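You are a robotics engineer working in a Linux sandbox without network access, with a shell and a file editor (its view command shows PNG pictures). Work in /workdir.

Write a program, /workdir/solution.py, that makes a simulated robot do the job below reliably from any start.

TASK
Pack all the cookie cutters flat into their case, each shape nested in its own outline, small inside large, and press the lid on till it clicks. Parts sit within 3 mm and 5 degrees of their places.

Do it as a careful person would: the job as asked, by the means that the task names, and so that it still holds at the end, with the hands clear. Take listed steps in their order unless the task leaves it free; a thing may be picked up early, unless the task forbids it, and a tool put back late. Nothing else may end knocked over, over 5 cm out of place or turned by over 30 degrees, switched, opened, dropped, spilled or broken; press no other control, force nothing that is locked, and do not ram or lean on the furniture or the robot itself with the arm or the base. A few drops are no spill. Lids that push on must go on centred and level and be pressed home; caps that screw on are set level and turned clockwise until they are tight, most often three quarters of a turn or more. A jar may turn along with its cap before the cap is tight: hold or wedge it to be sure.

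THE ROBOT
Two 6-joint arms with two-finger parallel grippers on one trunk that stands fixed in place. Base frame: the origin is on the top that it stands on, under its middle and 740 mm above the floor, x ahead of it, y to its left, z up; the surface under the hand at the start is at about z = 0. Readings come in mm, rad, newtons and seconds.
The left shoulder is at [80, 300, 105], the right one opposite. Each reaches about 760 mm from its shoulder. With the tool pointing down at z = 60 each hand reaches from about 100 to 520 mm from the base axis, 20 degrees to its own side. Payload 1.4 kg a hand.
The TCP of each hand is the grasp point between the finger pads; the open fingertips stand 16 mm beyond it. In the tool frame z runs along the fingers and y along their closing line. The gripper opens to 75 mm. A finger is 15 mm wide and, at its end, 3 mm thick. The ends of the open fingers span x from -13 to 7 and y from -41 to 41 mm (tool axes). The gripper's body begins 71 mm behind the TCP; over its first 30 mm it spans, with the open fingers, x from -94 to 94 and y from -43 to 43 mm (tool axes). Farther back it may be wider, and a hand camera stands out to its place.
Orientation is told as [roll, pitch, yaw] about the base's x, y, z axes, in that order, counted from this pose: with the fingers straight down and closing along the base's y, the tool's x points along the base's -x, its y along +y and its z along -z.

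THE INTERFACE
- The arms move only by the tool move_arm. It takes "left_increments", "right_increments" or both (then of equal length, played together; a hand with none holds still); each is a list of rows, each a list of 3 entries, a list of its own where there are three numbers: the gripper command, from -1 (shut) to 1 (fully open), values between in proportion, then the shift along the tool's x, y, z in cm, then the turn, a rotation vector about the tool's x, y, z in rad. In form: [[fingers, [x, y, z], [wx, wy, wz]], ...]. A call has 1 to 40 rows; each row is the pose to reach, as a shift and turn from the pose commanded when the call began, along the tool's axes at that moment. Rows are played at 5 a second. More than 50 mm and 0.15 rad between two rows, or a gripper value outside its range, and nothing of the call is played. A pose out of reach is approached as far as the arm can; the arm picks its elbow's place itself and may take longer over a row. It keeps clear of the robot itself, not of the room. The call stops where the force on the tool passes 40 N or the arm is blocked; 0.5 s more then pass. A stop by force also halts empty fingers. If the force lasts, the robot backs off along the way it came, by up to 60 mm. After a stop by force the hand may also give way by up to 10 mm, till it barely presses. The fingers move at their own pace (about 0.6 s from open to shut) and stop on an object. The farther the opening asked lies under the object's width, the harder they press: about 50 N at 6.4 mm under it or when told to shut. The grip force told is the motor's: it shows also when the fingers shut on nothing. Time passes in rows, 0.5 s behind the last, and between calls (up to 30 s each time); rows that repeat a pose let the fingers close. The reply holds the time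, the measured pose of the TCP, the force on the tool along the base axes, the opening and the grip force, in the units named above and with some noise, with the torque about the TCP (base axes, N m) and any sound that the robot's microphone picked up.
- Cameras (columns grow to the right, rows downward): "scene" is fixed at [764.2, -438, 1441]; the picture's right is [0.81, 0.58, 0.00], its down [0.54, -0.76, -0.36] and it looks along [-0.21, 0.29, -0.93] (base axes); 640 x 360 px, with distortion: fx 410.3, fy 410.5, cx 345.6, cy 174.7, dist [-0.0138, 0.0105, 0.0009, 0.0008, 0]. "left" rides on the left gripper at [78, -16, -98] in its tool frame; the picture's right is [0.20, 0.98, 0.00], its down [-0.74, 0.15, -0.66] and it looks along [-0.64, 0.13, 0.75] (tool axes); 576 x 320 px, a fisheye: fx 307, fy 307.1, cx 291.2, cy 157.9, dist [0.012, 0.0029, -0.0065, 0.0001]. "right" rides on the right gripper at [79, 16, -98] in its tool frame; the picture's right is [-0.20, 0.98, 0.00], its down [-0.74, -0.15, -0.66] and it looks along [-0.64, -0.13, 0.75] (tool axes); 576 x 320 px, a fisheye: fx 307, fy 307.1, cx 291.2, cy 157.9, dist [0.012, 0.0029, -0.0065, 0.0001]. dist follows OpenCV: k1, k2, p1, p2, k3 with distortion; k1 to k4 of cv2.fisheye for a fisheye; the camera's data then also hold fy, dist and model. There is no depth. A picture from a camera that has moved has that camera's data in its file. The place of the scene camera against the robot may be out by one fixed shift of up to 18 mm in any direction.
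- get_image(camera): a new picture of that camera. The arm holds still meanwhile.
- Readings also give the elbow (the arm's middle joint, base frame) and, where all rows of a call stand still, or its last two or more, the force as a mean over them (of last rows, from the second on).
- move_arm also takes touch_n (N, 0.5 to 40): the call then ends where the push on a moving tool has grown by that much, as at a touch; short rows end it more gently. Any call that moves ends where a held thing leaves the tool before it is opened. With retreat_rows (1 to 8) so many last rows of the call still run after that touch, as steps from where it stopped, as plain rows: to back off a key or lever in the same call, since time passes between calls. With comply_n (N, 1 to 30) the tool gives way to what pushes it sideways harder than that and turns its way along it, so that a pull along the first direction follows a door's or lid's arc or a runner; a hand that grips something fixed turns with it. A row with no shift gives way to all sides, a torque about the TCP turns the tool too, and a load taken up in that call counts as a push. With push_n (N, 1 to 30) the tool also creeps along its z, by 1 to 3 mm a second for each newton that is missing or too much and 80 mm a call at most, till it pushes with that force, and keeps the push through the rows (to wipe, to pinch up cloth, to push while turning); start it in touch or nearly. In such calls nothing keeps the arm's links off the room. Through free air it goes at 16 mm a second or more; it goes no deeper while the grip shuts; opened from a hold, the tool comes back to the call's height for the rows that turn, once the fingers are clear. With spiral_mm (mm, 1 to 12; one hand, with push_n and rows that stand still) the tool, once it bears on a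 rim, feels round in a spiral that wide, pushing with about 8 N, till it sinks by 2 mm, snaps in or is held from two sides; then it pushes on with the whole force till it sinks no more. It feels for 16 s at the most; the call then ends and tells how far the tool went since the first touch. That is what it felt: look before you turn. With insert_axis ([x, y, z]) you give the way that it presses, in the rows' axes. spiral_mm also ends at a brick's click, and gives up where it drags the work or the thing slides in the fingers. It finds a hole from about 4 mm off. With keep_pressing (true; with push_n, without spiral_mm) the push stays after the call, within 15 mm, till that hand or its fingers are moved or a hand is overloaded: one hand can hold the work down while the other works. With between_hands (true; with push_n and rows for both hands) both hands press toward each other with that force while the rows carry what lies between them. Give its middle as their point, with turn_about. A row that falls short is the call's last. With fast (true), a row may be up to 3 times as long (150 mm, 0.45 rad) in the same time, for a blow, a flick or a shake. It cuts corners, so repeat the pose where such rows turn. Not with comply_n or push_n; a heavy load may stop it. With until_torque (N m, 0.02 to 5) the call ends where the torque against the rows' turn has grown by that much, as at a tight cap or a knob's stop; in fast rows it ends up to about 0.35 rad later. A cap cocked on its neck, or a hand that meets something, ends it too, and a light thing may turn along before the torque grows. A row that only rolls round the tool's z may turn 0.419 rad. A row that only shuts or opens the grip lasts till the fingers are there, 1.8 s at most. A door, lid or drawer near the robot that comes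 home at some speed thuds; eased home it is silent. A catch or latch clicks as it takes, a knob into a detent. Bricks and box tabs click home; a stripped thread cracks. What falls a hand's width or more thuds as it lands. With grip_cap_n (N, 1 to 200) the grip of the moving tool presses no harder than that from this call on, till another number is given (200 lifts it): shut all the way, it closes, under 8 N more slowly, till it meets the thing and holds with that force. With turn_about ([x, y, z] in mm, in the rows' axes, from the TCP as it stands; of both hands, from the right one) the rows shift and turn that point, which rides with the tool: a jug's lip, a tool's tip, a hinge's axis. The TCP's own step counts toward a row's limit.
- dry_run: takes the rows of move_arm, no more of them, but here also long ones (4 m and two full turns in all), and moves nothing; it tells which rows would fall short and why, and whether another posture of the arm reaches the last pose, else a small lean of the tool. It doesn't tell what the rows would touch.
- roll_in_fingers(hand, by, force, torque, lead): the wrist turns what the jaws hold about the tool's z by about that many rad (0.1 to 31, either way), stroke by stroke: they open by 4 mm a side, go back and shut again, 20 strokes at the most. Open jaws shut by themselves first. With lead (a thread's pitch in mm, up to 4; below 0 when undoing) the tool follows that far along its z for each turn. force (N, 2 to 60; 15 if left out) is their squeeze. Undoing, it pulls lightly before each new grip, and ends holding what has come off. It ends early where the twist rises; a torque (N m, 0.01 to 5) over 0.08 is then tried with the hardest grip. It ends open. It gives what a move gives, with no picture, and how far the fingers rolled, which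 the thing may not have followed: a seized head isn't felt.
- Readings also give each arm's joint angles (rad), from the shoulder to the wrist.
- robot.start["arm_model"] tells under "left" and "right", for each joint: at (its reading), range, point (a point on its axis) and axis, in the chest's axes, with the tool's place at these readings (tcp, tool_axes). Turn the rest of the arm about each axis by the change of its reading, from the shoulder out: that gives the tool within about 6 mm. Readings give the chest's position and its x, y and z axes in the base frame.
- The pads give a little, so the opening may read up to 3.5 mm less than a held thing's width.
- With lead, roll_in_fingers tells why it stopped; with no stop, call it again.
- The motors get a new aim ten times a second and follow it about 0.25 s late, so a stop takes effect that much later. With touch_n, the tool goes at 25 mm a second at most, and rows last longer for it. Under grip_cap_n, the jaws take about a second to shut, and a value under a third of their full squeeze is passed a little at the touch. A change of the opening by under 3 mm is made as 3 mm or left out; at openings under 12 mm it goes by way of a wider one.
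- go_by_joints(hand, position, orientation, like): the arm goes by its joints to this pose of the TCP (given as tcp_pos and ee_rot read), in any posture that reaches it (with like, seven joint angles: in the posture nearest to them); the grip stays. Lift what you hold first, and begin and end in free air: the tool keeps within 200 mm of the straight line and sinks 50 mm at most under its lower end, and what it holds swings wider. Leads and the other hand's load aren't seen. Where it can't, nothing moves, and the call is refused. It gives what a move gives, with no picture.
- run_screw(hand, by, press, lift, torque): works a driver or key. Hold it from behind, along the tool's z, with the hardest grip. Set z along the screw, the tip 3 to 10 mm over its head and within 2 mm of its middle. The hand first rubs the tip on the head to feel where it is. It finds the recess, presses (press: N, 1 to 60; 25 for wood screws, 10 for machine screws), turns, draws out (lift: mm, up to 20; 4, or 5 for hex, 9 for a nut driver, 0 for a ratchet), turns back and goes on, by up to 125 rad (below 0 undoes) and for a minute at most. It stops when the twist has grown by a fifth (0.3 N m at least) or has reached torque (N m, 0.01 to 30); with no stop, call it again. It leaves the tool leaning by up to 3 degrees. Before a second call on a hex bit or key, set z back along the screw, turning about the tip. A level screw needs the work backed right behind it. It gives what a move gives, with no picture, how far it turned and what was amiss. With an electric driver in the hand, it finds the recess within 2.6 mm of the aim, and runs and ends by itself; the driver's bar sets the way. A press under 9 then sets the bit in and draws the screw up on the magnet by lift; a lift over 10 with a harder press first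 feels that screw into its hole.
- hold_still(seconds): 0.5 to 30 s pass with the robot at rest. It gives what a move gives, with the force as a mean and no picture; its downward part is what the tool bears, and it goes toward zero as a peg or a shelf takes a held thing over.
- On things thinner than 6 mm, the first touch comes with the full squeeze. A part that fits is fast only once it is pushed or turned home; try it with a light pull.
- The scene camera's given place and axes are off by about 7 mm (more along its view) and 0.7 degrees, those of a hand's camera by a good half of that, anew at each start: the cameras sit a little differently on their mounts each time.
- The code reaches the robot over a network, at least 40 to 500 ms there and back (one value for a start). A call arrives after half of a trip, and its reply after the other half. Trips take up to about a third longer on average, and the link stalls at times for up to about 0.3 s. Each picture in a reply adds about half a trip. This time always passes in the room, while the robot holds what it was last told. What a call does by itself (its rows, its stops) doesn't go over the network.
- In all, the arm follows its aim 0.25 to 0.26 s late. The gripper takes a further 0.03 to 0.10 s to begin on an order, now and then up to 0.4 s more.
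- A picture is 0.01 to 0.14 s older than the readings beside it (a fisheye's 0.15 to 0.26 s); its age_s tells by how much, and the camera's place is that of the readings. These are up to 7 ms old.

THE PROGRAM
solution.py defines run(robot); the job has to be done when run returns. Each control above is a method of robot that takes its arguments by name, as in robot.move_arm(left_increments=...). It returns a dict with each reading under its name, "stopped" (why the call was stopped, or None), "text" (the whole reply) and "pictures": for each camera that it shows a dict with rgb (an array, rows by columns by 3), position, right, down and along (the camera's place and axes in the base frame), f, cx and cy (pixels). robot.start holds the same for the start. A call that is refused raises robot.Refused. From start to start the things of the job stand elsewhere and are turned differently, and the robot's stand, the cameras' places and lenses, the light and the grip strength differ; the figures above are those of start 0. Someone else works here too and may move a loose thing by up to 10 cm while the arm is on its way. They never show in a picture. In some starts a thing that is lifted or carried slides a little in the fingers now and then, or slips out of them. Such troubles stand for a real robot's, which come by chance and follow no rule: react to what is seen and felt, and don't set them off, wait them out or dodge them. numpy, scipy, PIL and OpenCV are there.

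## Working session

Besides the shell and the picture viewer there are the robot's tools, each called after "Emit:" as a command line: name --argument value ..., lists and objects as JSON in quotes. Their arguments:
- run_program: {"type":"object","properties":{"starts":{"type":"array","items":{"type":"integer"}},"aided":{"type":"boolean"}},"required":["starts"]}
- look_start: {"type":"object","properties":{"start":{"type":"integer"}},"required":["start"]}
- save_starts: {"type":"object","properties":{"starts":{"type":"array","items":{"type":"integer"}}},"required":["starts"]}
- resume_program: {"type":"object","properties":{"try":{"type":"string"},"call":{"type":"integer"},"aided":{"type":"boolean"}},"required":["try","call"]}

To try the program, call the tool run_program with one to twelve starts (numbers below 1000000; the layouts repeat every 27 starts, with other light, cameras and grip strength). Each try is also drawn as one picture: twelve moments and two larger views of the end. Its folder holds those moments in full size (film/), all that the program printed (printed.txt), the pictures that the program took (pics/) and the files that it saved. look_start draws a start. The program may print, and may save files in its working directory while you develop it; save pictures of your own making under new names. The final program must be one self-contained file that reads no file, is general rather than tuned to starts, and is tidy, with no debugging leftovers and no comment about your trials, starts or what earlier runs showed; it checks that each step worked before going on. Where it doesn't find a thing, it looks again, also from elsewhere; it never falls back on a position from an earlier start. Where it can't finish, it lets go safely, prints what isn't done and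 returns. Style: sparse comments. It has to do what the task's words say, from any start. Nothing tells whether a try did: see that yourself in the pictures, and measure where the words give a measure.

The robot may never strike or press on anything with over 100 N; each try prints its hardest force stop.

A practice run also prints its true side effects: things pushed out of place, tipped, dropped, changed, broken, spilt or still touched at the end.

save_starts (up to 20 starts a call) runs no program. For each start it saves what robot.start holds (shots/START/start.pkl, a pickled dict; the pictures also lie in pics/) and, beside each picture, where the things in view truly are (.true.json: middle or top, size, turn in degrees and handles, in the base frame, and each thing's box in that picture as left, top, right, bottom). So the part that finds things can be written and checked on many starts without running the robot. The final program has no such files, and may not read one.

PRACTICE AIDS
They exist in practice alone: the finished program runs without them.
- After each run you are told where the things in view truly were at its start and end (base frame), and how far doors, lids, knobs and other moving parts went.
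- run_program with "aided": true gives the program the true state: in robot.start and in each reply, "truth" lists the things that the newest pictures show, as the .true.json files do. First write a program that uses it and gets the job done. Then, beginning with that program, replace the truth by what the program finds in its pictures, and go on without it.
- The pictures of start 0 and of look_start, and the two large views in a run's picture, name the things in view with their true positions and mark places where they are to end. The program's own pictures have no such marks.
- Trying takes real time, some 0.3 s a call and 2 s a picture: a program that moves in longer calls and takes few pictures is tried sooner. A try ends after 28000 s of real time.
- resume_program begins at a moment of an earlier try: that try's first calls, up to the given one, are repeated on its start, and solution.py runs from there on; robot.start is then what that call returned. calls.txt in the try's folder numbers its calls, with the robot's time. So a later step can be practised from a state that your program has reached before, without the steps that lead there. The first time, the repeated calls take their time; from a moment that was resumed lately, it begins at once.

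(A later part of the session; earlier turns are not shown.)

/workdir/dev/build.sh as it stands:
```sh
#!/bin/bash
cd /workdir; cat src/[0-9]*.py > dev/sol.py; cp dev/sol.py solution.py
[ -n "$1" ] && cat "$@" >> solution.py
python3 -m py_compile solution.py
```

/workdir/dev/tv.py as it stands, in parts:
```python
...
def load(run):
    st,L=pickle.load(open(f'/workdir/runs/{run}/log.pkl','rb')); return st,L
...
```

```bash
cd /workdir && cat src/75_pack.py src/80_lid.py src/90_run.py
```

```text
class Packer(Worker):
    """Packs the cutters from the smallest on, each larger one lowered over those in its pocket."""

    def __init__(self, robot):
        super().__init__(robot)
        self.redone = dict.fromkeys(POCKETS, 0)

    def fit_packed(self, view, case, cutter, spread, reaches=(6, 4, 3, 2, 2), shift=np.eye(4)):
        others = [(c.body, case @ c.place) for c in self.table.nests[cutter.shape] if c is not cutter]
        others += self.load_in_view() + [(case_body(), case)]
        return view.fit(cutter.body, case @ cutter.place @ shift, spread, reaches, others)

    def seek_packed(self, view, case, cutter):
        """Fits a cutter that lies flat in its pocket, but may have been pushed."""
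        spread = (3, 3, .3, .008, .008, .08)
        fit = self.fit_packed(view, case, cutter, spread)
        shifts = [flat(*xy) for xy in np.r_[circle(4, 6), circle(8, 10)]] + [flat(0, 0, .2), flat(0, 0, -.2)]
        if not fit.good(.72):
            fit = best_fit([fit] + [self.fit_packed(view, case, cutter, spread, shift=T) for T in shifts], 20)
        return fit

    def see_inner(self, view, case, cutter):
        """Measures a packed cutter that the held one partly hides, the more so the lower it is."""
        high = (inv(case) @ self.sight)[2, 3] > CASE_FLOOR + HEIGHT + 9
        fit = self.seek_packed(view, case, cutter) if high else self.fit_packed(view, case, cutter, (2, 2, .3, .008, .008, .05))
        steady = self.fit_packed(view, case, cutter, (.1, .1, .1, .002, .002, .002), (2, 2))
        log('  nest', cutter.level, high, fit.share, steady.share, fit.count, twist(inv(self.table.seat(cutter.shape)) @ inv(case) @ fit.place) * [1, 1, 1, 1e3, 1e3, 1e3], quiet=True)  #D
        if fit.good(min(max(steady.share + .17, .5), .75), 20):
            cutter.place = levelled(inv(case) @ fit.place, CASE_FLOOR)
        elif high and not steady.good(.3, 10):
            raise Trouble(f'the {cutter} does not show in its pocket')

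    def see_pocket(self, seat, over_nest):
        """Where the held cutter has to go: on its seat, or else round the one that stands there."""
        view, cutter, before = self.look(), self.held, self.table.case
        case = self.see_case(view)
        self.see_held(view, case)
        if case is None or gap(before, self.table.case)[0] > 20:
            raise Trouble('the case is not where it was')
        if over_nest:
            inner = self.table.nests[cutter.shape][-1]
            self.see_inner(view, case, inner)
            turn = wrap(yaw_of(inner.place) - yaw_of(seat), 2 * PI / SYMMETRY[cutter.shape])
            seat = flat(*inner.place[:2, 3], yaw_of(seat) + turn, CASE_FLOOR)
        goal = self.arm.camera() @ case @ seat
        if cutter.shape == 'round':
            goal = goal @ flat(0, 0, yaw_of(inv(goal) @ self.arm.tool() @ self.grasp))
        return goal

    def line_up(self, seat, over_nest, height):
        """Holds the cutter a little above a height, such that the shoulder lowers it onto its goal there."""
        arm, cutter = self.arm, self.held
        lean = np.interp(self.plan.polar(arm.tool()[:2, 3])[1], (170, 300), (.02, .035))
        tolerance = np.array([.55, .55, 2.2, lean, lean, 1 if cutter.shape == 'round' else .022])
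        threaded = bool(self.table.nests[cutter.shape]) and not over_nest
        for attempt in range(9):
            goal = raised(self.see_pocket(seat, over_nest), height)
            rise = arm.miss(self.grasp, goal)[2]
            stop = arm.swung(goal, np.clip(rise, 4.5, 6))
            miss = arm.miss(self.grasp, stop)
            log('line up', height, rise, miss * [1, 1, 1, 1e3, 1e3, 1e3], norm(miss / tolerance))  #D
            if norm(miss / tolerance / [1, 1, 1.5, 2, 2, 1]) < 1.15 + .15 * attempt:
                return goal
            if self.plan.rate(goal @ inv(self.grasp), arm.width, [cutter.shape], 0) == np.inf:
                raise Trouble(f'the {cutter} sits too badly in the fingers')
            if rise < 2.5:
                arm.sink(self.grasp, stop)
            if attempt % 3 == 2:
                arm.anchor()
            if not threaded and (norm(miss[:2]) > 5 or miss[2] > 8 or norm(miss[3:]) > .08):
                self.move([arm.angles(raised(stop, 4) @ inv(self.grasp))], step=8)
            arm.trim(self.grasp, stop, tolerance, 4 + int(max(miss[2], 0) / 6))
        raise Trouble(f'the {cutter} could not be lined up')

    def pass_rim(self, seat, over_nest, rim):
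        """Lowers the held cutter past a rim of that height."""
        arm = self.arm
        for _ in range(3):
            goal = self.line_up(seat, over_nest, rim - 1)
            arm.sink(self.grasp, raised(goal, -min(3.5, rim - 1.5)))
            miss = arm.miss(self.grasp, self.see_pocket(seat, over_nest))
            log('passed', rim, miss * [1, 1, 1, 1e3, 1e3, 1e3])  #D
            if miss[2] + 20 * norm(miss[3:5]) < max(rim - .3, 4) and norm(miss[:2]) < 2.5:
                return
            arm.sink(self.grasp, raised(goal, 5))
            if over_nest:
                self.move([arm.angles(raised(goal, 25) @ inv(self.grasp))], step=8)
        raise Trouble(f'the {self.held} does not go in')

    def centre_nest(self, seat):
        """Steers the held cutter past its seat, so that its wall pushes a stray one inside it to the middle."""
        cutter = self.held
        inner = max(self.table.nests[cutter.shape], key=lambda c: norm((c.place - seat)[:2, 3]))
        off = (inner.place - seat)[:2, 3]
        if norm(off) > 1.7:
            play = (NEST_STEP - WALL) * (inner.level - cutter.level)
            log('SHEPHERD', str(inner), off)  #D
            self.line_up(flat(*-unit(off) * (play - .7)) @ seat, False, CASE_RIDGE - CASE_FLOOR + 1)
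            inner.place = flat(*-off + .7 * unit(off)) @ inner.place

    def insert(self):
        """Sets the held cutter into its pocket. False if this grip does not allow it."""
        arm, plan, table, cutter = self.arm, self.plan, self.table, self.held
        if arm is not self.main or not table.due(cutter) or tilt_of(self.grasp @ DOWN) > .5 or arm.width < 15:
            return False
        seats = [table.seat(cutter.shape, k) for k in range(SYMMETRY[cutter.shape])]
        costs = [plan.rate_fine(table.case @ seat @ inv(self.grasp), arm.width + 14, [cutter.shape]) for seat in seats]
        for seat in (seats[k] for k in np.argsort(costs)[:8] if costs[k] < np.inf):
            goal = arm.angles(table.case @ seat @ inv(self.grasp))
            path = self.way_to(plan.lifted(goal, HEIGHT + 15), [goal])
            if path:
                break
            plan.shunned.append(self.goal)
        else:
            return False
        self.travel(path)
        if table.nests[cutter.shape]:
            self.pass_rim(seat, True, HEIGHT)
            self.centre_nest(seat)
        try:
            self.pass_rim(seat, False, CASE_RIDGE - CASE_FLOOR if cutter.level == 0 else 2.5)
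        except Trouble:
            miss = arm.miss(self.grasp, table.case @ seat)
            log('LOW trouble', miss)  #D
            if arm.width < self.held_width - 12 or norm(miss[:2]) > 3 or miss[2] > 12:
                raise
        cutter.place = levelled(inv(table.case) @ arm.tool() @ self.grasp, CASE_FLOOR)
        table.nests[cutter.shape].append(cutter)
        self.let_go()
        self.check_nest(cutter.shape, at_hand=True)
        return True

    def off_seat(self, cutter):
        """A packed cutter's distance from its seat in mm, and its turn or lean in degrees."""
        off = inv(self.table.seat(cutter.shape)) @ cutter.place
        turn = wrap(yaw_of(off), 2 * PI / SYMMETRY[cutter.shape]) * (cutter.shape != 'round')
        return norm(off[:3, 3]), np.degrees(max(abs(turn), tilt_of(off), abs(off[2, 3]) / 30))

    def measure_nest(self, view, case, nest):
        """How far each cutter of a nest is off its seat; nan for those that do not show."""
        outer, off = nest[-1], np.full((len(nest), 2), np.nan)
        lying, free = self.seek_packed(view, case, outer), self.fit_packed(view, case, outer, (4, 4, 4, .1, .1, .1))
        log('CHECK', str(outer), lying.share, free.share, twist(inv(case @ self.table.seat(outer.shape)) @ lying.place)[:2], twist(inv(case @ self.table.seat(outer.shape)) @ free.place)[:5] * [1, 1, 1, 1e3, 1e3])  #D
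        if lying.good(max(.62, free.share - .12)):
            outer.place = levelled(inv(case) @ lying.place, CASE_FLOOR)
            off[-1] = self.off_seat(outer)
        elif free.good(.75):
            outer.place = inv(case) @ free.place
            off[-1] = self.off_seat(outer)
        for k, cutter in reversed(list(enumerate(nest[:-1]))):
            fit = self.fit_packed(view, case, cutter, (1.5, 1.5, .3, .008, .008, .03), (4, 3, 2, 2))
            if fit.good(.6, 20):
                cutter.place = levelled(inv(case) @ fit.place, CASE_FLOOR)
                off[k] = self.off_seat(cutter)
        log('  inner', off.ravel())  #D
        return off

    def check_nest(self, shape, at_hand=False):
        """Looks at a nest, from more sides if in doubt, and marks a cutter that has to be set in anew."""
        table, nest, sights = self.table, self.table.nests[shape], []
        limit = np.minimum(np.array([2.3, 3.8]) * (1 + .1 * self.redone[shape]), (2.9, 4.8))
        if nest[-1].level > 0:  # the next larger cutter will centre this nest
            limit[0] = 4.5
        for attempt in range(-at_hand, 4):
            target = apply(table.case @ table.seat(shape), HEIGHT * UP)
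            view = self.go_and_look(target, attempt) if attempt >= 0 else self.look()
            case = self.see_case(view)
            if case is None:
                self.find_case()
                continue
            off = self.measure_nest(view, case, nest)
            if np.isfinite(off[-1]).all():
                sights.append(off)
                bad = np.ma.median(np.ma.masked_invalid(sights), axis=0).filled(0) > limit
                unseen = nest[-1].level == 0 and np.isnan(sights).all(0).any()
                if len(sights) == 3 or not (bad.any() or unseen):
                    break
        if sights and not bad.any():
            return
        self.redone[shape] += 1
        if not sights:
            cutter = table.unpack(shape)
            trouble, cutter.shape = Trouble(f'the {cutter} does not show in its pocket'), None
            raise trouble
        nest[np.argmax(bad[:, 1]) if bad[:, 1].any() else -1].faulty = True
        raise Trouble(f'the {nest[np.argmax(bad.any(1))]} is not on its seat')

    def find_cutter(self, spot):
        """Looks for the cutter that the table has at a spot. None if there is none."""
        near = spot.place[:2, 3]
        for attempt in range(3):
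            view = self.go_and_look(np.r_[near, HEIGHT / 2], attempt)
            cutter = self.spot_cutter(view, spot.level, near, 40 + 40 * attempt)
            if cutter:
                return cutter
        log('PHANTOM', str(spot), near)  #D
        self.table.remove(spot)
        self.table.empty_spots.append(spot)
        self.survey()
        return None

    def search(self, level):
        """Looks all over the table for a cutter, first where the scene picture does not show it bare."""
        table = self.table
        unknown = cv2.blur(np.float32(table.top.top & ~table.top.bare), (61, 61))
        targets = [xy for xy in GRID[::58, ::58].reshape(-1, 2)
                   if table.overhang[cell(xy)] < 30 and self.plan.polar(xy)[1] < 780]
        for xy in [table.case[:2, 3]] + sorted(targets, key=lambda xy: -unknown[cell(xy)]):
            view = self.go_and_look(np.r_[xy, HEIGHT / 2], len(self.plan.shunned), heights=(150, 200))
            self.spot_cutter(view, level, xy, 130)
            self.survey()
            spots = [c for c in table.loose if c.level == level]
            if spots:
                return spots
        table.empty_spots.clear()
        raise Trouble(f'a {SIZES[level]} cutter was not found')

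    def take(self, spot):
        cutter, plan = spot if spot.shape else self.find_cutter(spot), self.plan
        return cutter is not None and (self.pick(cutter, lambda: plan.picks(cutter, cutter.place), self.see_again)
                                       or self.pick(cutter, lambda: plan.pinches(cutter), self.see_again))

    def fetch(self, spot):
        """Takes a cutter or one that is in its way, with the other arm if need be."""
        cutter = spot if spot.shape else self.find_cutter(spot)
        if cutter is None or self.take(cutter):
            return
        near = [c for c in self.table.loose
                if c is not cutter and gap(c.place, cutter.place)[0] < c.radius + cutter.radius + 25]
        if any(self.take(other) for other in sorted(near, key=lambda c: c.level) if other in self.table.loose):
            return
        if self.nearer_to_idle(cutter):
            self.change_arms()
            if self.take(cutter):
                return
        trouble, cutter.shape = Trouble(f'there is no clear way to the {cutter}'), None
        raise trouble

    def next_cutter(self):
        """The cutter to take next: one that lies amiss in the case, else one of the smallest. None if all are in."""
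        table = self.table
        strays = [c for c in table.loose if table.covers(c.place[:2, 3]) and table.missing(c.level)]
        if strays:
            return max(strays, key=lambda c: c.place[2, 3])
        for shape, nest in table.nests.items():
            if any(cutter.faulty for cutter in nest):
                return table.unpack(shape)
        for level in (3, 2, 1, 0):
            if table.missing(level):
                spots = [c for c in table.loose if c.level == level] or self.search(level)
                return min(spots, key=lambda c: abs(self.plan.polar(c.place[:2, 3])[1] - 330) - 1000 * bool(c.shape))
        return None

    def stow(self):
        """Packs the held cutter, or else stands it aside for a better grip."""
        cutter, plan = self.held, self.plan
        self.attempts += 1
        if self.attempts > 1:
            self.find_case()
        if self.attempts > 2 or not self.insert():
            self.set_aside(lambda place: any(grip.cost < 50 for grip in plan.picks(cutter, place)))
            if self.attempts > 1 and self.table.nests[cutter.shape]:
                self.check_nest(cutter.shape)
        self.survey()

    def pack_next(self):
        """Packs one more cutter. True once all are in and have been looked over."""
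        if self.held is None:
            if self.arm is not self.main:
                self.change_arms()
            cutter = self.next_cutter()
            if cutter is None:
                for shape in POCKETS:
                    self.check_nest(shape)
                return True
            self.fetch(cutter)
        if self.held is not None:
            self.stow()
        return False

    def pack(self):
        if not any(self.persist(self.pack_next, 10) for _ in range(60)):
            raise Trouble('the cutters did not all go in')


class Closer(Packer):
    """Fetches the lid and presses it on."""

    def __init__(self, robot):
        super().__init__(robot)
        self.clicked = False

    def see_lid(self, lid, view=None, wide=False):
        view, back = view or self.look(), inv(self.arm.camera())
        start, others = back @ lid.place, [(case_body(), back @ self.table.case)] if lid.place[2, 3] < 8 else []
        fit = view.fit(lid.body, start, (15, 15, 4, .03, .03, .1), ROUGH, others)
        for height, lean in ((0, .08), (17, .2), (CASE_RIM, .2)):
            if fit.good(.7, 50) and not (wide and height == 0):
                break
            starts = [view.slide(lid.body, back @ levelled(lid.place, height) @ flat(0, 0, turn), 60)
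                      for turn in np.arange(-5, 6) * .14]
            fit = max([view.fit(lid.body, T, (25, 25, 15, lean, lean, .1), ROUGH, others * (height == 0)) for T in starts] + [fit],
                      key=lambda f: f.count)
        log('lid', fit.share, fit.count, twist(inv(start) @ fit.place) * [1, 1, 1, 1e3, 1e3, 1e3])  #D
        if not fit.good(.55, 50):
            self.table.trust['lid'] = .35
            raise Trouble('the lid is not where it was')
        place = self.arm.camera() @ fit.place
        if tilt_of(place) < .08 and (place[2, 3] < 10 or gap(place, self.table.case)[0] > 200):
            self.arm.learn('thing', fit, wide)
            place = self.arm.camera() @ fit.place
            place = levelled(place, np.clip(place[2, 3], -3, 3))
        self.table.add(lid, place)

    def find_lid(self):
        table = self.table
        for attempt in range(4):
            if table.lid is not None:
                lid = Lid(table.lid)
                try:
                    self.see_lid(lid, self.go_and_look(apply(lid.place, LID_TOP * UP), attempt, heights=(110, 150, 200)), True)
                    return lid
                except Trouble as trouble:
                    print(f'Looking again: {trouble}.')
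            self.stand_back(attempt)
        raise Trouble('the lid was not found')

    def draw_in(self, lid):
        """Pinches the rim of a far lid's knob and slides the lid nearer. False if this arm cannot."""
        arm, plan, home = self.arm, self.plan, self.main.chain.base[:2]
        grip = self.reach(lid, lambda: (g for g in plan.knob_pinches(lid.place)[:8] if plan.lane(lid.place, g, home)),
                          self.see_lid)
        if grip is None:
            return False
        lane = plan.lane(lid.place, grip, home)
        if lane:
            self.shut(lid, grip, 12.)
            arm.follow([arm.angles(T) for T in lane], step=16, free=False)
            self.table.lid = levelled(arm.tool() @ grip.shut)
            log('dragged', self.table.lid[:2, 3], arm.width, arm.tool()[2, 3] - lane[-1][2, 3])  #D
        self.back_off(grip)
        self.climb()
        return True

    def fetch_lid(self):
        """Ends with the lid held by an upright hand."""
        for _ in range(8):
            if self.held is not None:
                if self.attempts < 3 and tilt_of(self.grasp @ DOWN) < .36:
                    return
                self.set_aside(lambda place: any(tilt_of(g.open @ DOWN) < .2 for g in self.plan.knob_grips(place)[:1]))
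            if self.arm is not self.main:
                self.change_arms()
            lid = self.find_lid()
            if self.pick(lid, lambda: self.plan.knob_grips(lid.place), self.see_lid) or self.draw_in(lid):
                continue
            if self.nearer_to_idle(lid):
                self.change_arms()
                lid = self.find_lid()
                if self.draw_in(lid):
                    continue
            raise Trouble('the lid is out of reach')
        raise Trouble('the lid could not be brought near')

    def sight_case(self, seat):
        """The held lid hides the case, so this looks at it from either side."""
        arm, plan = self.arm, self.plan
        arm.loosen()
        over, seen = raised(seat, 16) @ inv(self.grasp), 0
        for side in (1, -1):
            shifts = [np.r_[distance * unit_at(side * angle), 0] for distance in (190, 160, 220) for angle in (1.4, 1.1, 1.7, .7)]
            poses = [pose(levelled(over @ DOWN)[:3, :3] @ (shift * [-1, 1, 1])) @ over for shift in shifts]
            if self.go_to_first([T for T in poses if plan.rate(T, arm.width) < 4]):
                view = self.look()
                self.see_held(view)
                seen += self.see_case(view, wide=True) is not None
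        if not seen:
            raise Trouble('the case is not where it was')

    def seat_lid(self, attempt):
        """Hooks a lowered corner of the lid over the case, draws it against the walls and levels the lid."""
        arm, plan, table = self.arm, self.plan, self.table
        turns = [flat(0, 0, k * PI / 2, CASE_RIM) for k in range(4)]
        seats = [table.case @ T @ inv(self.grasp) for T in turns]
        turn = turns[np.argmin([min(plan.rate(T, arm.width), 99 - arm.margin(T)) for T in seats])]
        self.sight_case(table.case @ turn)
        seat = table.case @ turn
        ways = [np.r_[unit_at(PI / 4 + corner * PI / 2), 0] for corner in attempt + np.arange(4)]
        way = max(ways, key=lambda way: min(plan.clearance(arm.angles(seat @ pose(12 * way) @ inv(self.grasp))), 15))

        def lid_at(out, height, lean):
            return seat @ pose(out * way + height * UP, lean * np.cross(UP, way))

        if not self.go_to_first([lid_at(9, 20, .06) @ inv(self.grasp)]):
            raise Trouble('there is no clear way to the case')
        self.see_held(self.look())
        self.move([arm.angles(lid_at(9, 6, .06) @ inv(self.grasp))], step=8)
        tolerance = np.array([1.2, 1.2, 1, .012, .012, .006])
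        for goal in (lid_at(9, 1.5, .06), lid_at(2, 1.5, .06)):
            arm.trim(self.grasp, goal, tolerance)
            log('seat', arm.miss(self.grasp, goal) * [1, 1, 1, 1e3, 1e3, 1e3])  #D
        for goal in (lid_at(-4, 1, .06), lid_at(-4, -3, .03), lid_at(-2, -8, 0)):
            self.move([arm.angles(goal @ inv(self.grasp))], step=4, free=False)
            log('seat', arm.miss(self.grasp, seat) * [1, 1, 1, 1e3, 1e3, 1e3])  #D
        return seat

    def press_lid(self, seat):
        """Settles the lid with a wiggle, then presses harder and harder till it clicks."""
        arm = self.arm

        def press(q, force, step):
            order = arm.pressed(q, force)
            arm.play(arm.spaced([arm.aim, order], step, False) + [order])
            log('press', force, arm.miss(self.grasp, seat) * [1, 1, 1, 1e3, 1e3, 1e3], arm.reply[arm.side + '_force'], arm.heard)  #D
            self.clicked = 'snap' in arm.heard or 'click' in arm.heard

        arm.heard, rest = '', arm.angles(raised(seat, -8) @ inv(self.grasp))
        for turn in (0, .03, -.03, 0):
            press(rest + [0, 0, 0, 0, 0, turn], 5, 6)
        seated, rest = arm.miss(self.grasp, seat)[2] < -6.5, arm.q
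        for force in (14, 20, 26, 32, 38, 46, 56):
            if seated and not self.clicked and arm.width > 20:
                press(rest, force, 9)
        arm.play(arm.spaced([arm.aim, arm.q], 14, False))
        if not self.clicked:
            raise Trouble('the lid did not click' if seated else 'the lid did not settle on the case')

    def close(self):
        if not self.clicked:
            self.fetch_lid()
            self.attempts += 1
            self.press_lid(self.seat_lid(len(self.plan.shunned)))
        if self.held is not None:
            self.let_go(50)
        self.climb()
        lid = Lid(raised(self.table.case, CASE_RIM - 11))
        self.see_lid(lid, self.go_and_look(apply(lid.place, LID_TOP * UP), len(self.plan.shunned), heights=(150, 200)))
        log('END', twist(inv(self.table.case) @ lid.place))  #D
        if gap(lid.place, self.table.case)[0] > 45 or tilt_of(lid.place) > .06:
            raise Trouble('the lid does not lie level on the case')


def run(robot):
    job = Closer(robot)
    try:
        job.persist(job.prepare, 3)
        job.pack()
        job.persist(job.close, 12)
        print('The cutters are packed and the lid has clicked shut.')
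    except Trouble as trouble:
        job.let_go_safely()
        left = [f'{SIZES[level]} {shape}' for level in range(4) for shape in job.table.missing(level)]
        print(f'Not done, as {trouble}. Not packed: {", ".join(left) or "none"}.',
              'The lid has clicked.' if job.clicked else 'The lid is not on.')
```

View /tmp/a.png

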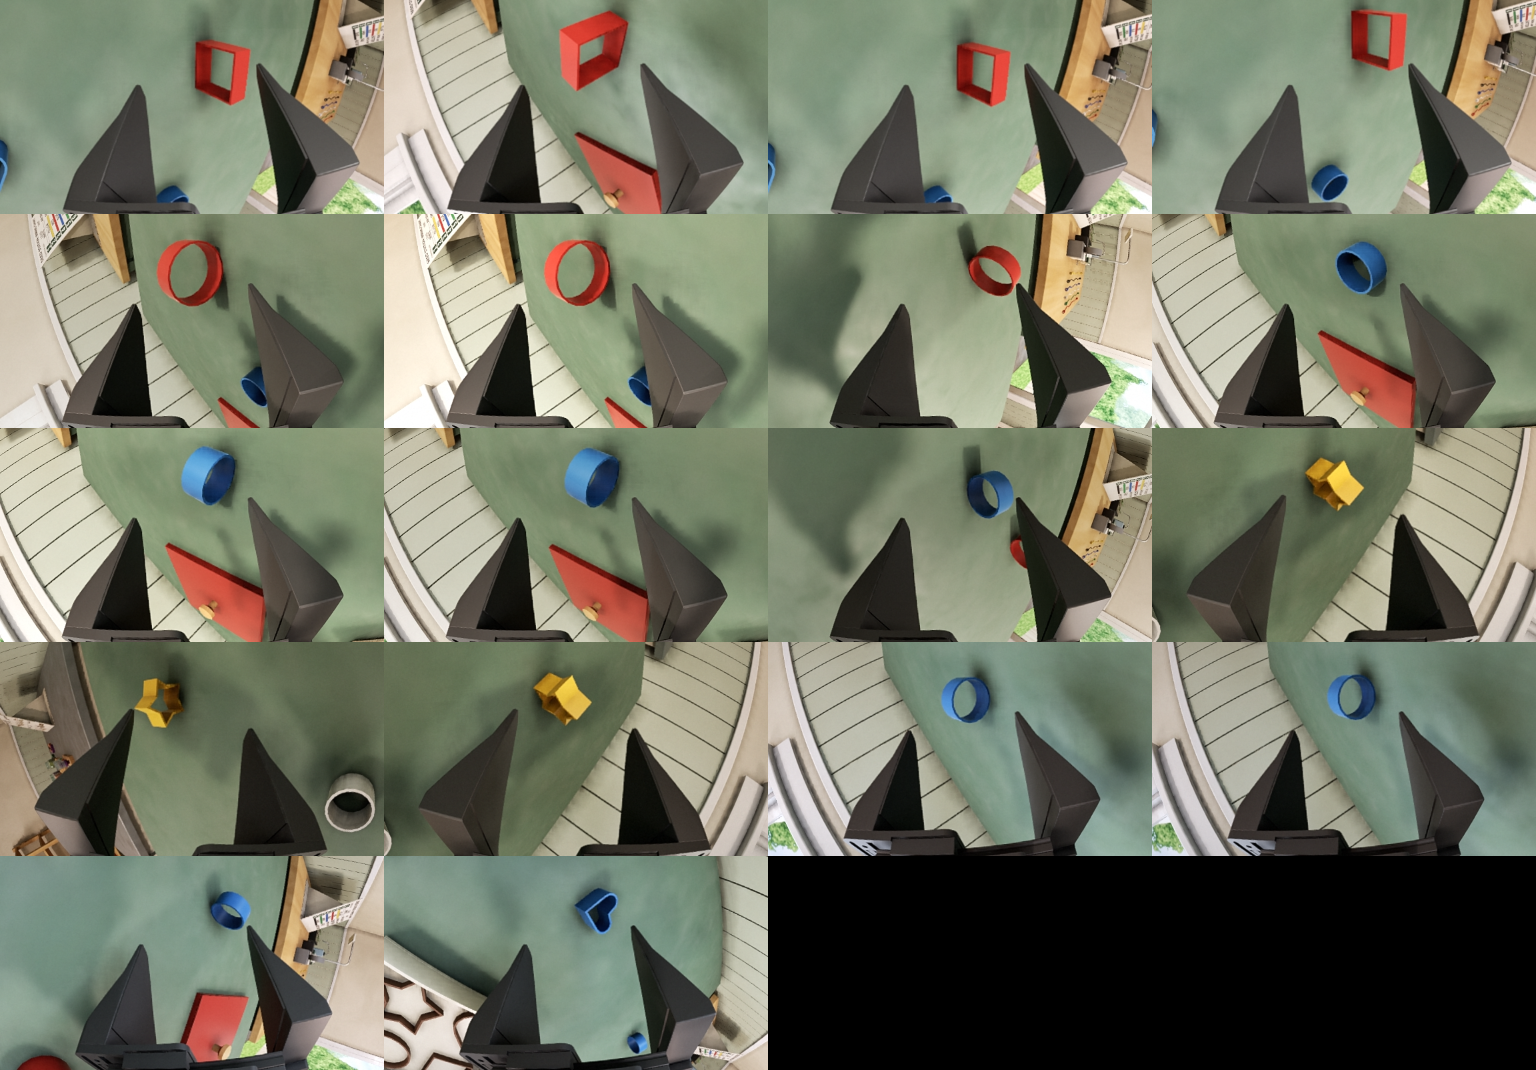

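```bash
cd /workdir && cat dev/harness.py dev/m1.py dev/ed.py dev/rp.py; python3 - <<'E'
import pickle
L=pickle.load(open('dev/lying.pkl','rb'))
for d in L: print({k:(v if k in('run','n','name','truth') else type(v).__name__) for k,v in d.items()})
E
```

```text
import pickle, time, traceback
LOG=[]; LIMIT=900
class Spy:
    def __init__(s,robot): s.r=robot; s.start=robot.start; s.Refused=robot.Refused
    def __getattr__(s,name):
        def f(**kw):
            t=time.time()
            if len(LOG)>LIMIT: raise RuntimeError('call limit')
            try: r=getattr(s.r,name)(**kw)
            except s.Refused as e: LOG.append(dict(call=name,kw=kw,refused=str(e))); raise
            k=dict(r)
            if 'pictures' in k: k['pictures']={c:dict(p,rgb=cv2.imencode('.png',np.asarray(p['rgb']))[1]) for c,p in k['pictures'].items()}
            LOG.append(dict(call=name,kw=kw,r=k,dt=time.time()-t))
            if name=='get_image': log('#%d'%len(LOG),kw['camera'])
            return r
        return f
real_run=run
def run(robot):
    t=time.time()
    try: dev_main(Spy(robot))
    except Exception: log(traceback.format_exc()); print(traceback.format_exc()[-200:])
    finally:
        print('calls',len(LOG),'real',round(time.time()-t))
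        if True:
            pickle.dump((robot.start,LOG),open('log.pkl','wb')); open('log.txt','w').write('\n'.join(LINES))
LIMIT=1600
def dev_main(robot): real_run(robot)
def sub(f,a,b,n=1):
    f='/workdir/src/'+f; s=open(f).read(); assert s.count(a)>=1,(f,a); open(f,'w').write(s.replace(a,b) if n==0 else s.replace(a,b,n))
def between(f,a,b,new):
    """replaces from the start of a up to the start of b"""
    f='/workdir/src/'+f; s=open(f).read(); i=s.index(a); j=s.index(b,i) if b else len(s); open(f,'w').write(s[:i]+new+s[j:])
import sys,pickle,numpy as np,cv2
from replay import *
def state(run,n,path=None):
    m=module(path or f'/workdir/runs/{run}/solution.py'); R=Replay(run,n); keep=[]
    init=m.Worker.__init__
    def spy(self,robot): keep.append(self); init(self,robot)
    m.Worker.__init__=spy
    look=m.Arm.look; views=[]
    def l(self,**kw):
        v=look(self,**kw); v.cam=self.camera(); v.n=R.k; views.append(v); del views[:-6]; return v
    m.Arm.look=l
    try: m.dev_main(R)
    except R.End: pass
    return m,keep[0],views
def dump(run,n,name,path=None):
    import dill
{'run': '036_start38', 'n': 59, 'name': 'large square', 'view': 'dict', 'truth': {'name': 'large square cutter', 'centre': [741.0, -445.0, 25.0], 'size': [51.0, 51.0, 22.0], 'yaw': 49.0, 'tilt': 90, 'foot_top_z': [0.0, 51.0]}, 'case': 'ndarray', 'lid': 'ndarray'}
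{'run': '036_start38', 'n': 64, 'name': 'large square', 'view': 'dict', 'truth': {'name': 'large square cutter', 'centre': [741.0, -445.0, 25.0], 'size': [51.0, 51.0, 22.0], 'yaw': 49.0, 'tilt': 90, 'foot_top_z': [0.0, 51.0]}, 'case': 'ndarray', 'lid': 'ndarray'}
{'run': '036_start38', 'n': 69, 'name': 'large square', 'view': 'dict', 'truth': {'name': 'large square cutter', 'centre': [741.0, -445.0, 25.0], 'size': [51.0, 51.0, 22.0], 'yaw': 49.0, 'tilt': 90, 'foot_top_z': [0.0, 51.0]}, 'case': 'ndarray', 'lid': 'ndarray'}
{'run': '036_start38', 'n': 74, 'name': 'large square', 'view': 'dict', 'truth': {'name': 'large square cutter', 'centre': [741.0, -445.0, 25.0], 'size': [51.0, 51.0, 22.0], 'yaw': 49.0, 'tilt': 90, 'foot_top_z': [0.0, 51.0]}, 'case': 'ndarray', 'lid': 'ndarray'}
{'run': '036_start57', 'n': 53, 'name': 'large round', 'view': 'dict', 'truth': {'name': 'large round cutter', 'centre': [789.0, -523.0, 30.0], 'size': [60.0, 60.0, 22.0], 'yaw': -98.0, 'tilt': 90, 'foot_top_z': [0.0, 60.0]}, 'case': 'ndarray', 'lid': 'ndarray'}
{'run': '036_start57', 'n': 57, 'name': 'large round', 'view': 'dict', 'truth': {'name': 'large round cutter', 'centre': [789.0, -523.0, 30.0], 'size': [60.0, 60.0, 22.0], 'yaw': -98.0, 'tilt': 90, 'foot_top_z': [0.0, 60.0]}, 'case': 'ndarray', 'lid': 'ndarray'}
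{'run': '036_start57', 'n': 62, 'name': 'large round', 'view': 'dict', 'truth': {'name': 'large round cutter', 'centre': [789.0, -523.0, 30.0], 'size': [60.0, 60.0, 22.0], 'yaw': -98.0, 'tilt': 90, 'foot_top_z': [0.0, 60.0]}, 'case': 'ndarray', 'lid': 'ndarray'}
{'run': '036_start57', 'n': 68, 'name': 'large round', 'view': 'dict', 'truth': {'name': 'large round cutter', 'centre': [789.0, -523.0, 30.0], 'size': [60.0, 60.0, 22.0], 'yaw': -98.0, 'tilt': 90, 'foot_top_z': [0.0, 60.0]}, 'case': 'ndarray', 'lid': 'ndarray'}
{'run': '036_start57', 'n': 101, 'name': 'small round', 'view': 'dict', 'truth': {'name': 'small round cutter', 'centre': [745.0, -381.0, 23.0], 'size': [46.0, 46.0, 22.0], 'yaw': -108.0, 'tilt': 90, 'foot_top_z': [-9.0, 55.0]}, 'case': 'ndarray', 'lid': 'ndarray'}
{'run': '036_start57', 'n': 105, 'name': 'small round', 'view': 'dict', 'truth': {'name': 'small round cutter', 'centre': [745.0, -381.0, 23.0], 'size': [46.0, 46.0, 22.0], 'yaw': -108.0, 'tilt': 90, 'foot_top_z': [-9.0, 55.0]}, 'case': 'ndarray', 'lid': 'ndarray'}
{'run': '036_start57', 'n': 110, 'name': 'small round', 'view': 'dict', 'truth': {'name': 'small round cutter', 'centre': [745.0, -381.0, 23.0], 'size': [46.0, 46.0, 22.0], 'yaw': -108.0, 'tilt': 90, 'foot_top_z': [-9.0, 55.0]}, 'case': 'ndarray', 'lid': 'ndarray'}
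{'run': '036_start103', 'n': 64, 'name': 'medium star', 'view': 'dict', 'truth': {'name': 'medium star cutter', 'centre': [815.0, 402.0, 22.0], 'size': [49.0, 47.0, 22.0], 'yaw': -54.0, 'tilt': 90, 'foot_top_z': [-9.0, 52.0]}, 'case': 'ndarray', 'lid': 'ndarray'}
{'run': '036_start103', 'n': 69, 'name': 'medium star', 'view': 'dict', 'truth': {'name': 'medium star cutter', 'centre': [815.0, 402.0, 22.0], 'size': [49.0, 47.0, 22.0], 'yaw': -54.0, 'tilt': 90, 'foot_top_z': [-9.0, 52.0]}, 'case': 'ndarray', 'lid': 'ndarray'}
{'run': '036_start103', 'n': 74, 'name': 'medium star', 'view': 'dict', 'truth': {'name': 'medium star cutter', 'centre': [815.0, 402.0, 22.0], 'size': [49.0, 47.0, 22.0], 'yaw': -54.0, 'tilt': 90, 'foot_top_z': [-9.0, 52.0]}, 'case': 'ndarray', 'lid': 'ndarray'}
{'run': '036_start44', 'n': 57, 'name': 'small round', 'view': 'dict', 'truth': {'name': 'small round cutter', 'centre': [809.0, -359.0, 23.0], 'size': [46.0, 46.0, 22.0], 'yaw': 99.0, 'tilt': 90, 'foot_top_z': [-8.0, 54.0]}, 'case': 'ndarray', 'lid': 'ndarray'}
{'run': '036_start44', 'n': 61, 'name': 'small round', 'view': 'dict', 'truth': {'name': 'small round cutter', 'centre': [809.0, -359.0, 23.0], 'size': [46.0, 46.0, 22.0], 'yaw': 99.0, 'tilt': 90, 'foot_top_z': [-8.0, 54.0]}, 'case': 'ndarray', 'lid': 'ndarray'}
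{'run': '036_start44', 'n': 66, 'name': 'small round', 'view': 'dict', 'truth': {'name': 'small round cutter', 'centre': [809.0, -359.0, 23.0], 'size': [46.0, 46.0, 22.0], 'yaw': 99.0, 'tilt': 90, 'foot_top_z': [-8.0, 54.0]}, 'case': 'ndarray', 'lid': 'ndarray'}
{'run': '036_start44', 'n': 71, 'name': 'small round', 'view': 'dict', 'truth': {'name': 'small round cutter', 'centre': [809.0, -359.0, 23.0], 'size': [46.0, 46.0, 22.0], 'yaw': 99.0, 'tilt': 90, 'foot_top_z': [-8.0, 54.0]}, 'case': 'ndarray', 'lid': 'ndarray'}
```

```bash
cd /workdir && dev/build.sh dev/harness.py dev/m1.py && cp -r src src_bak_042
```

```text
(no output)
```

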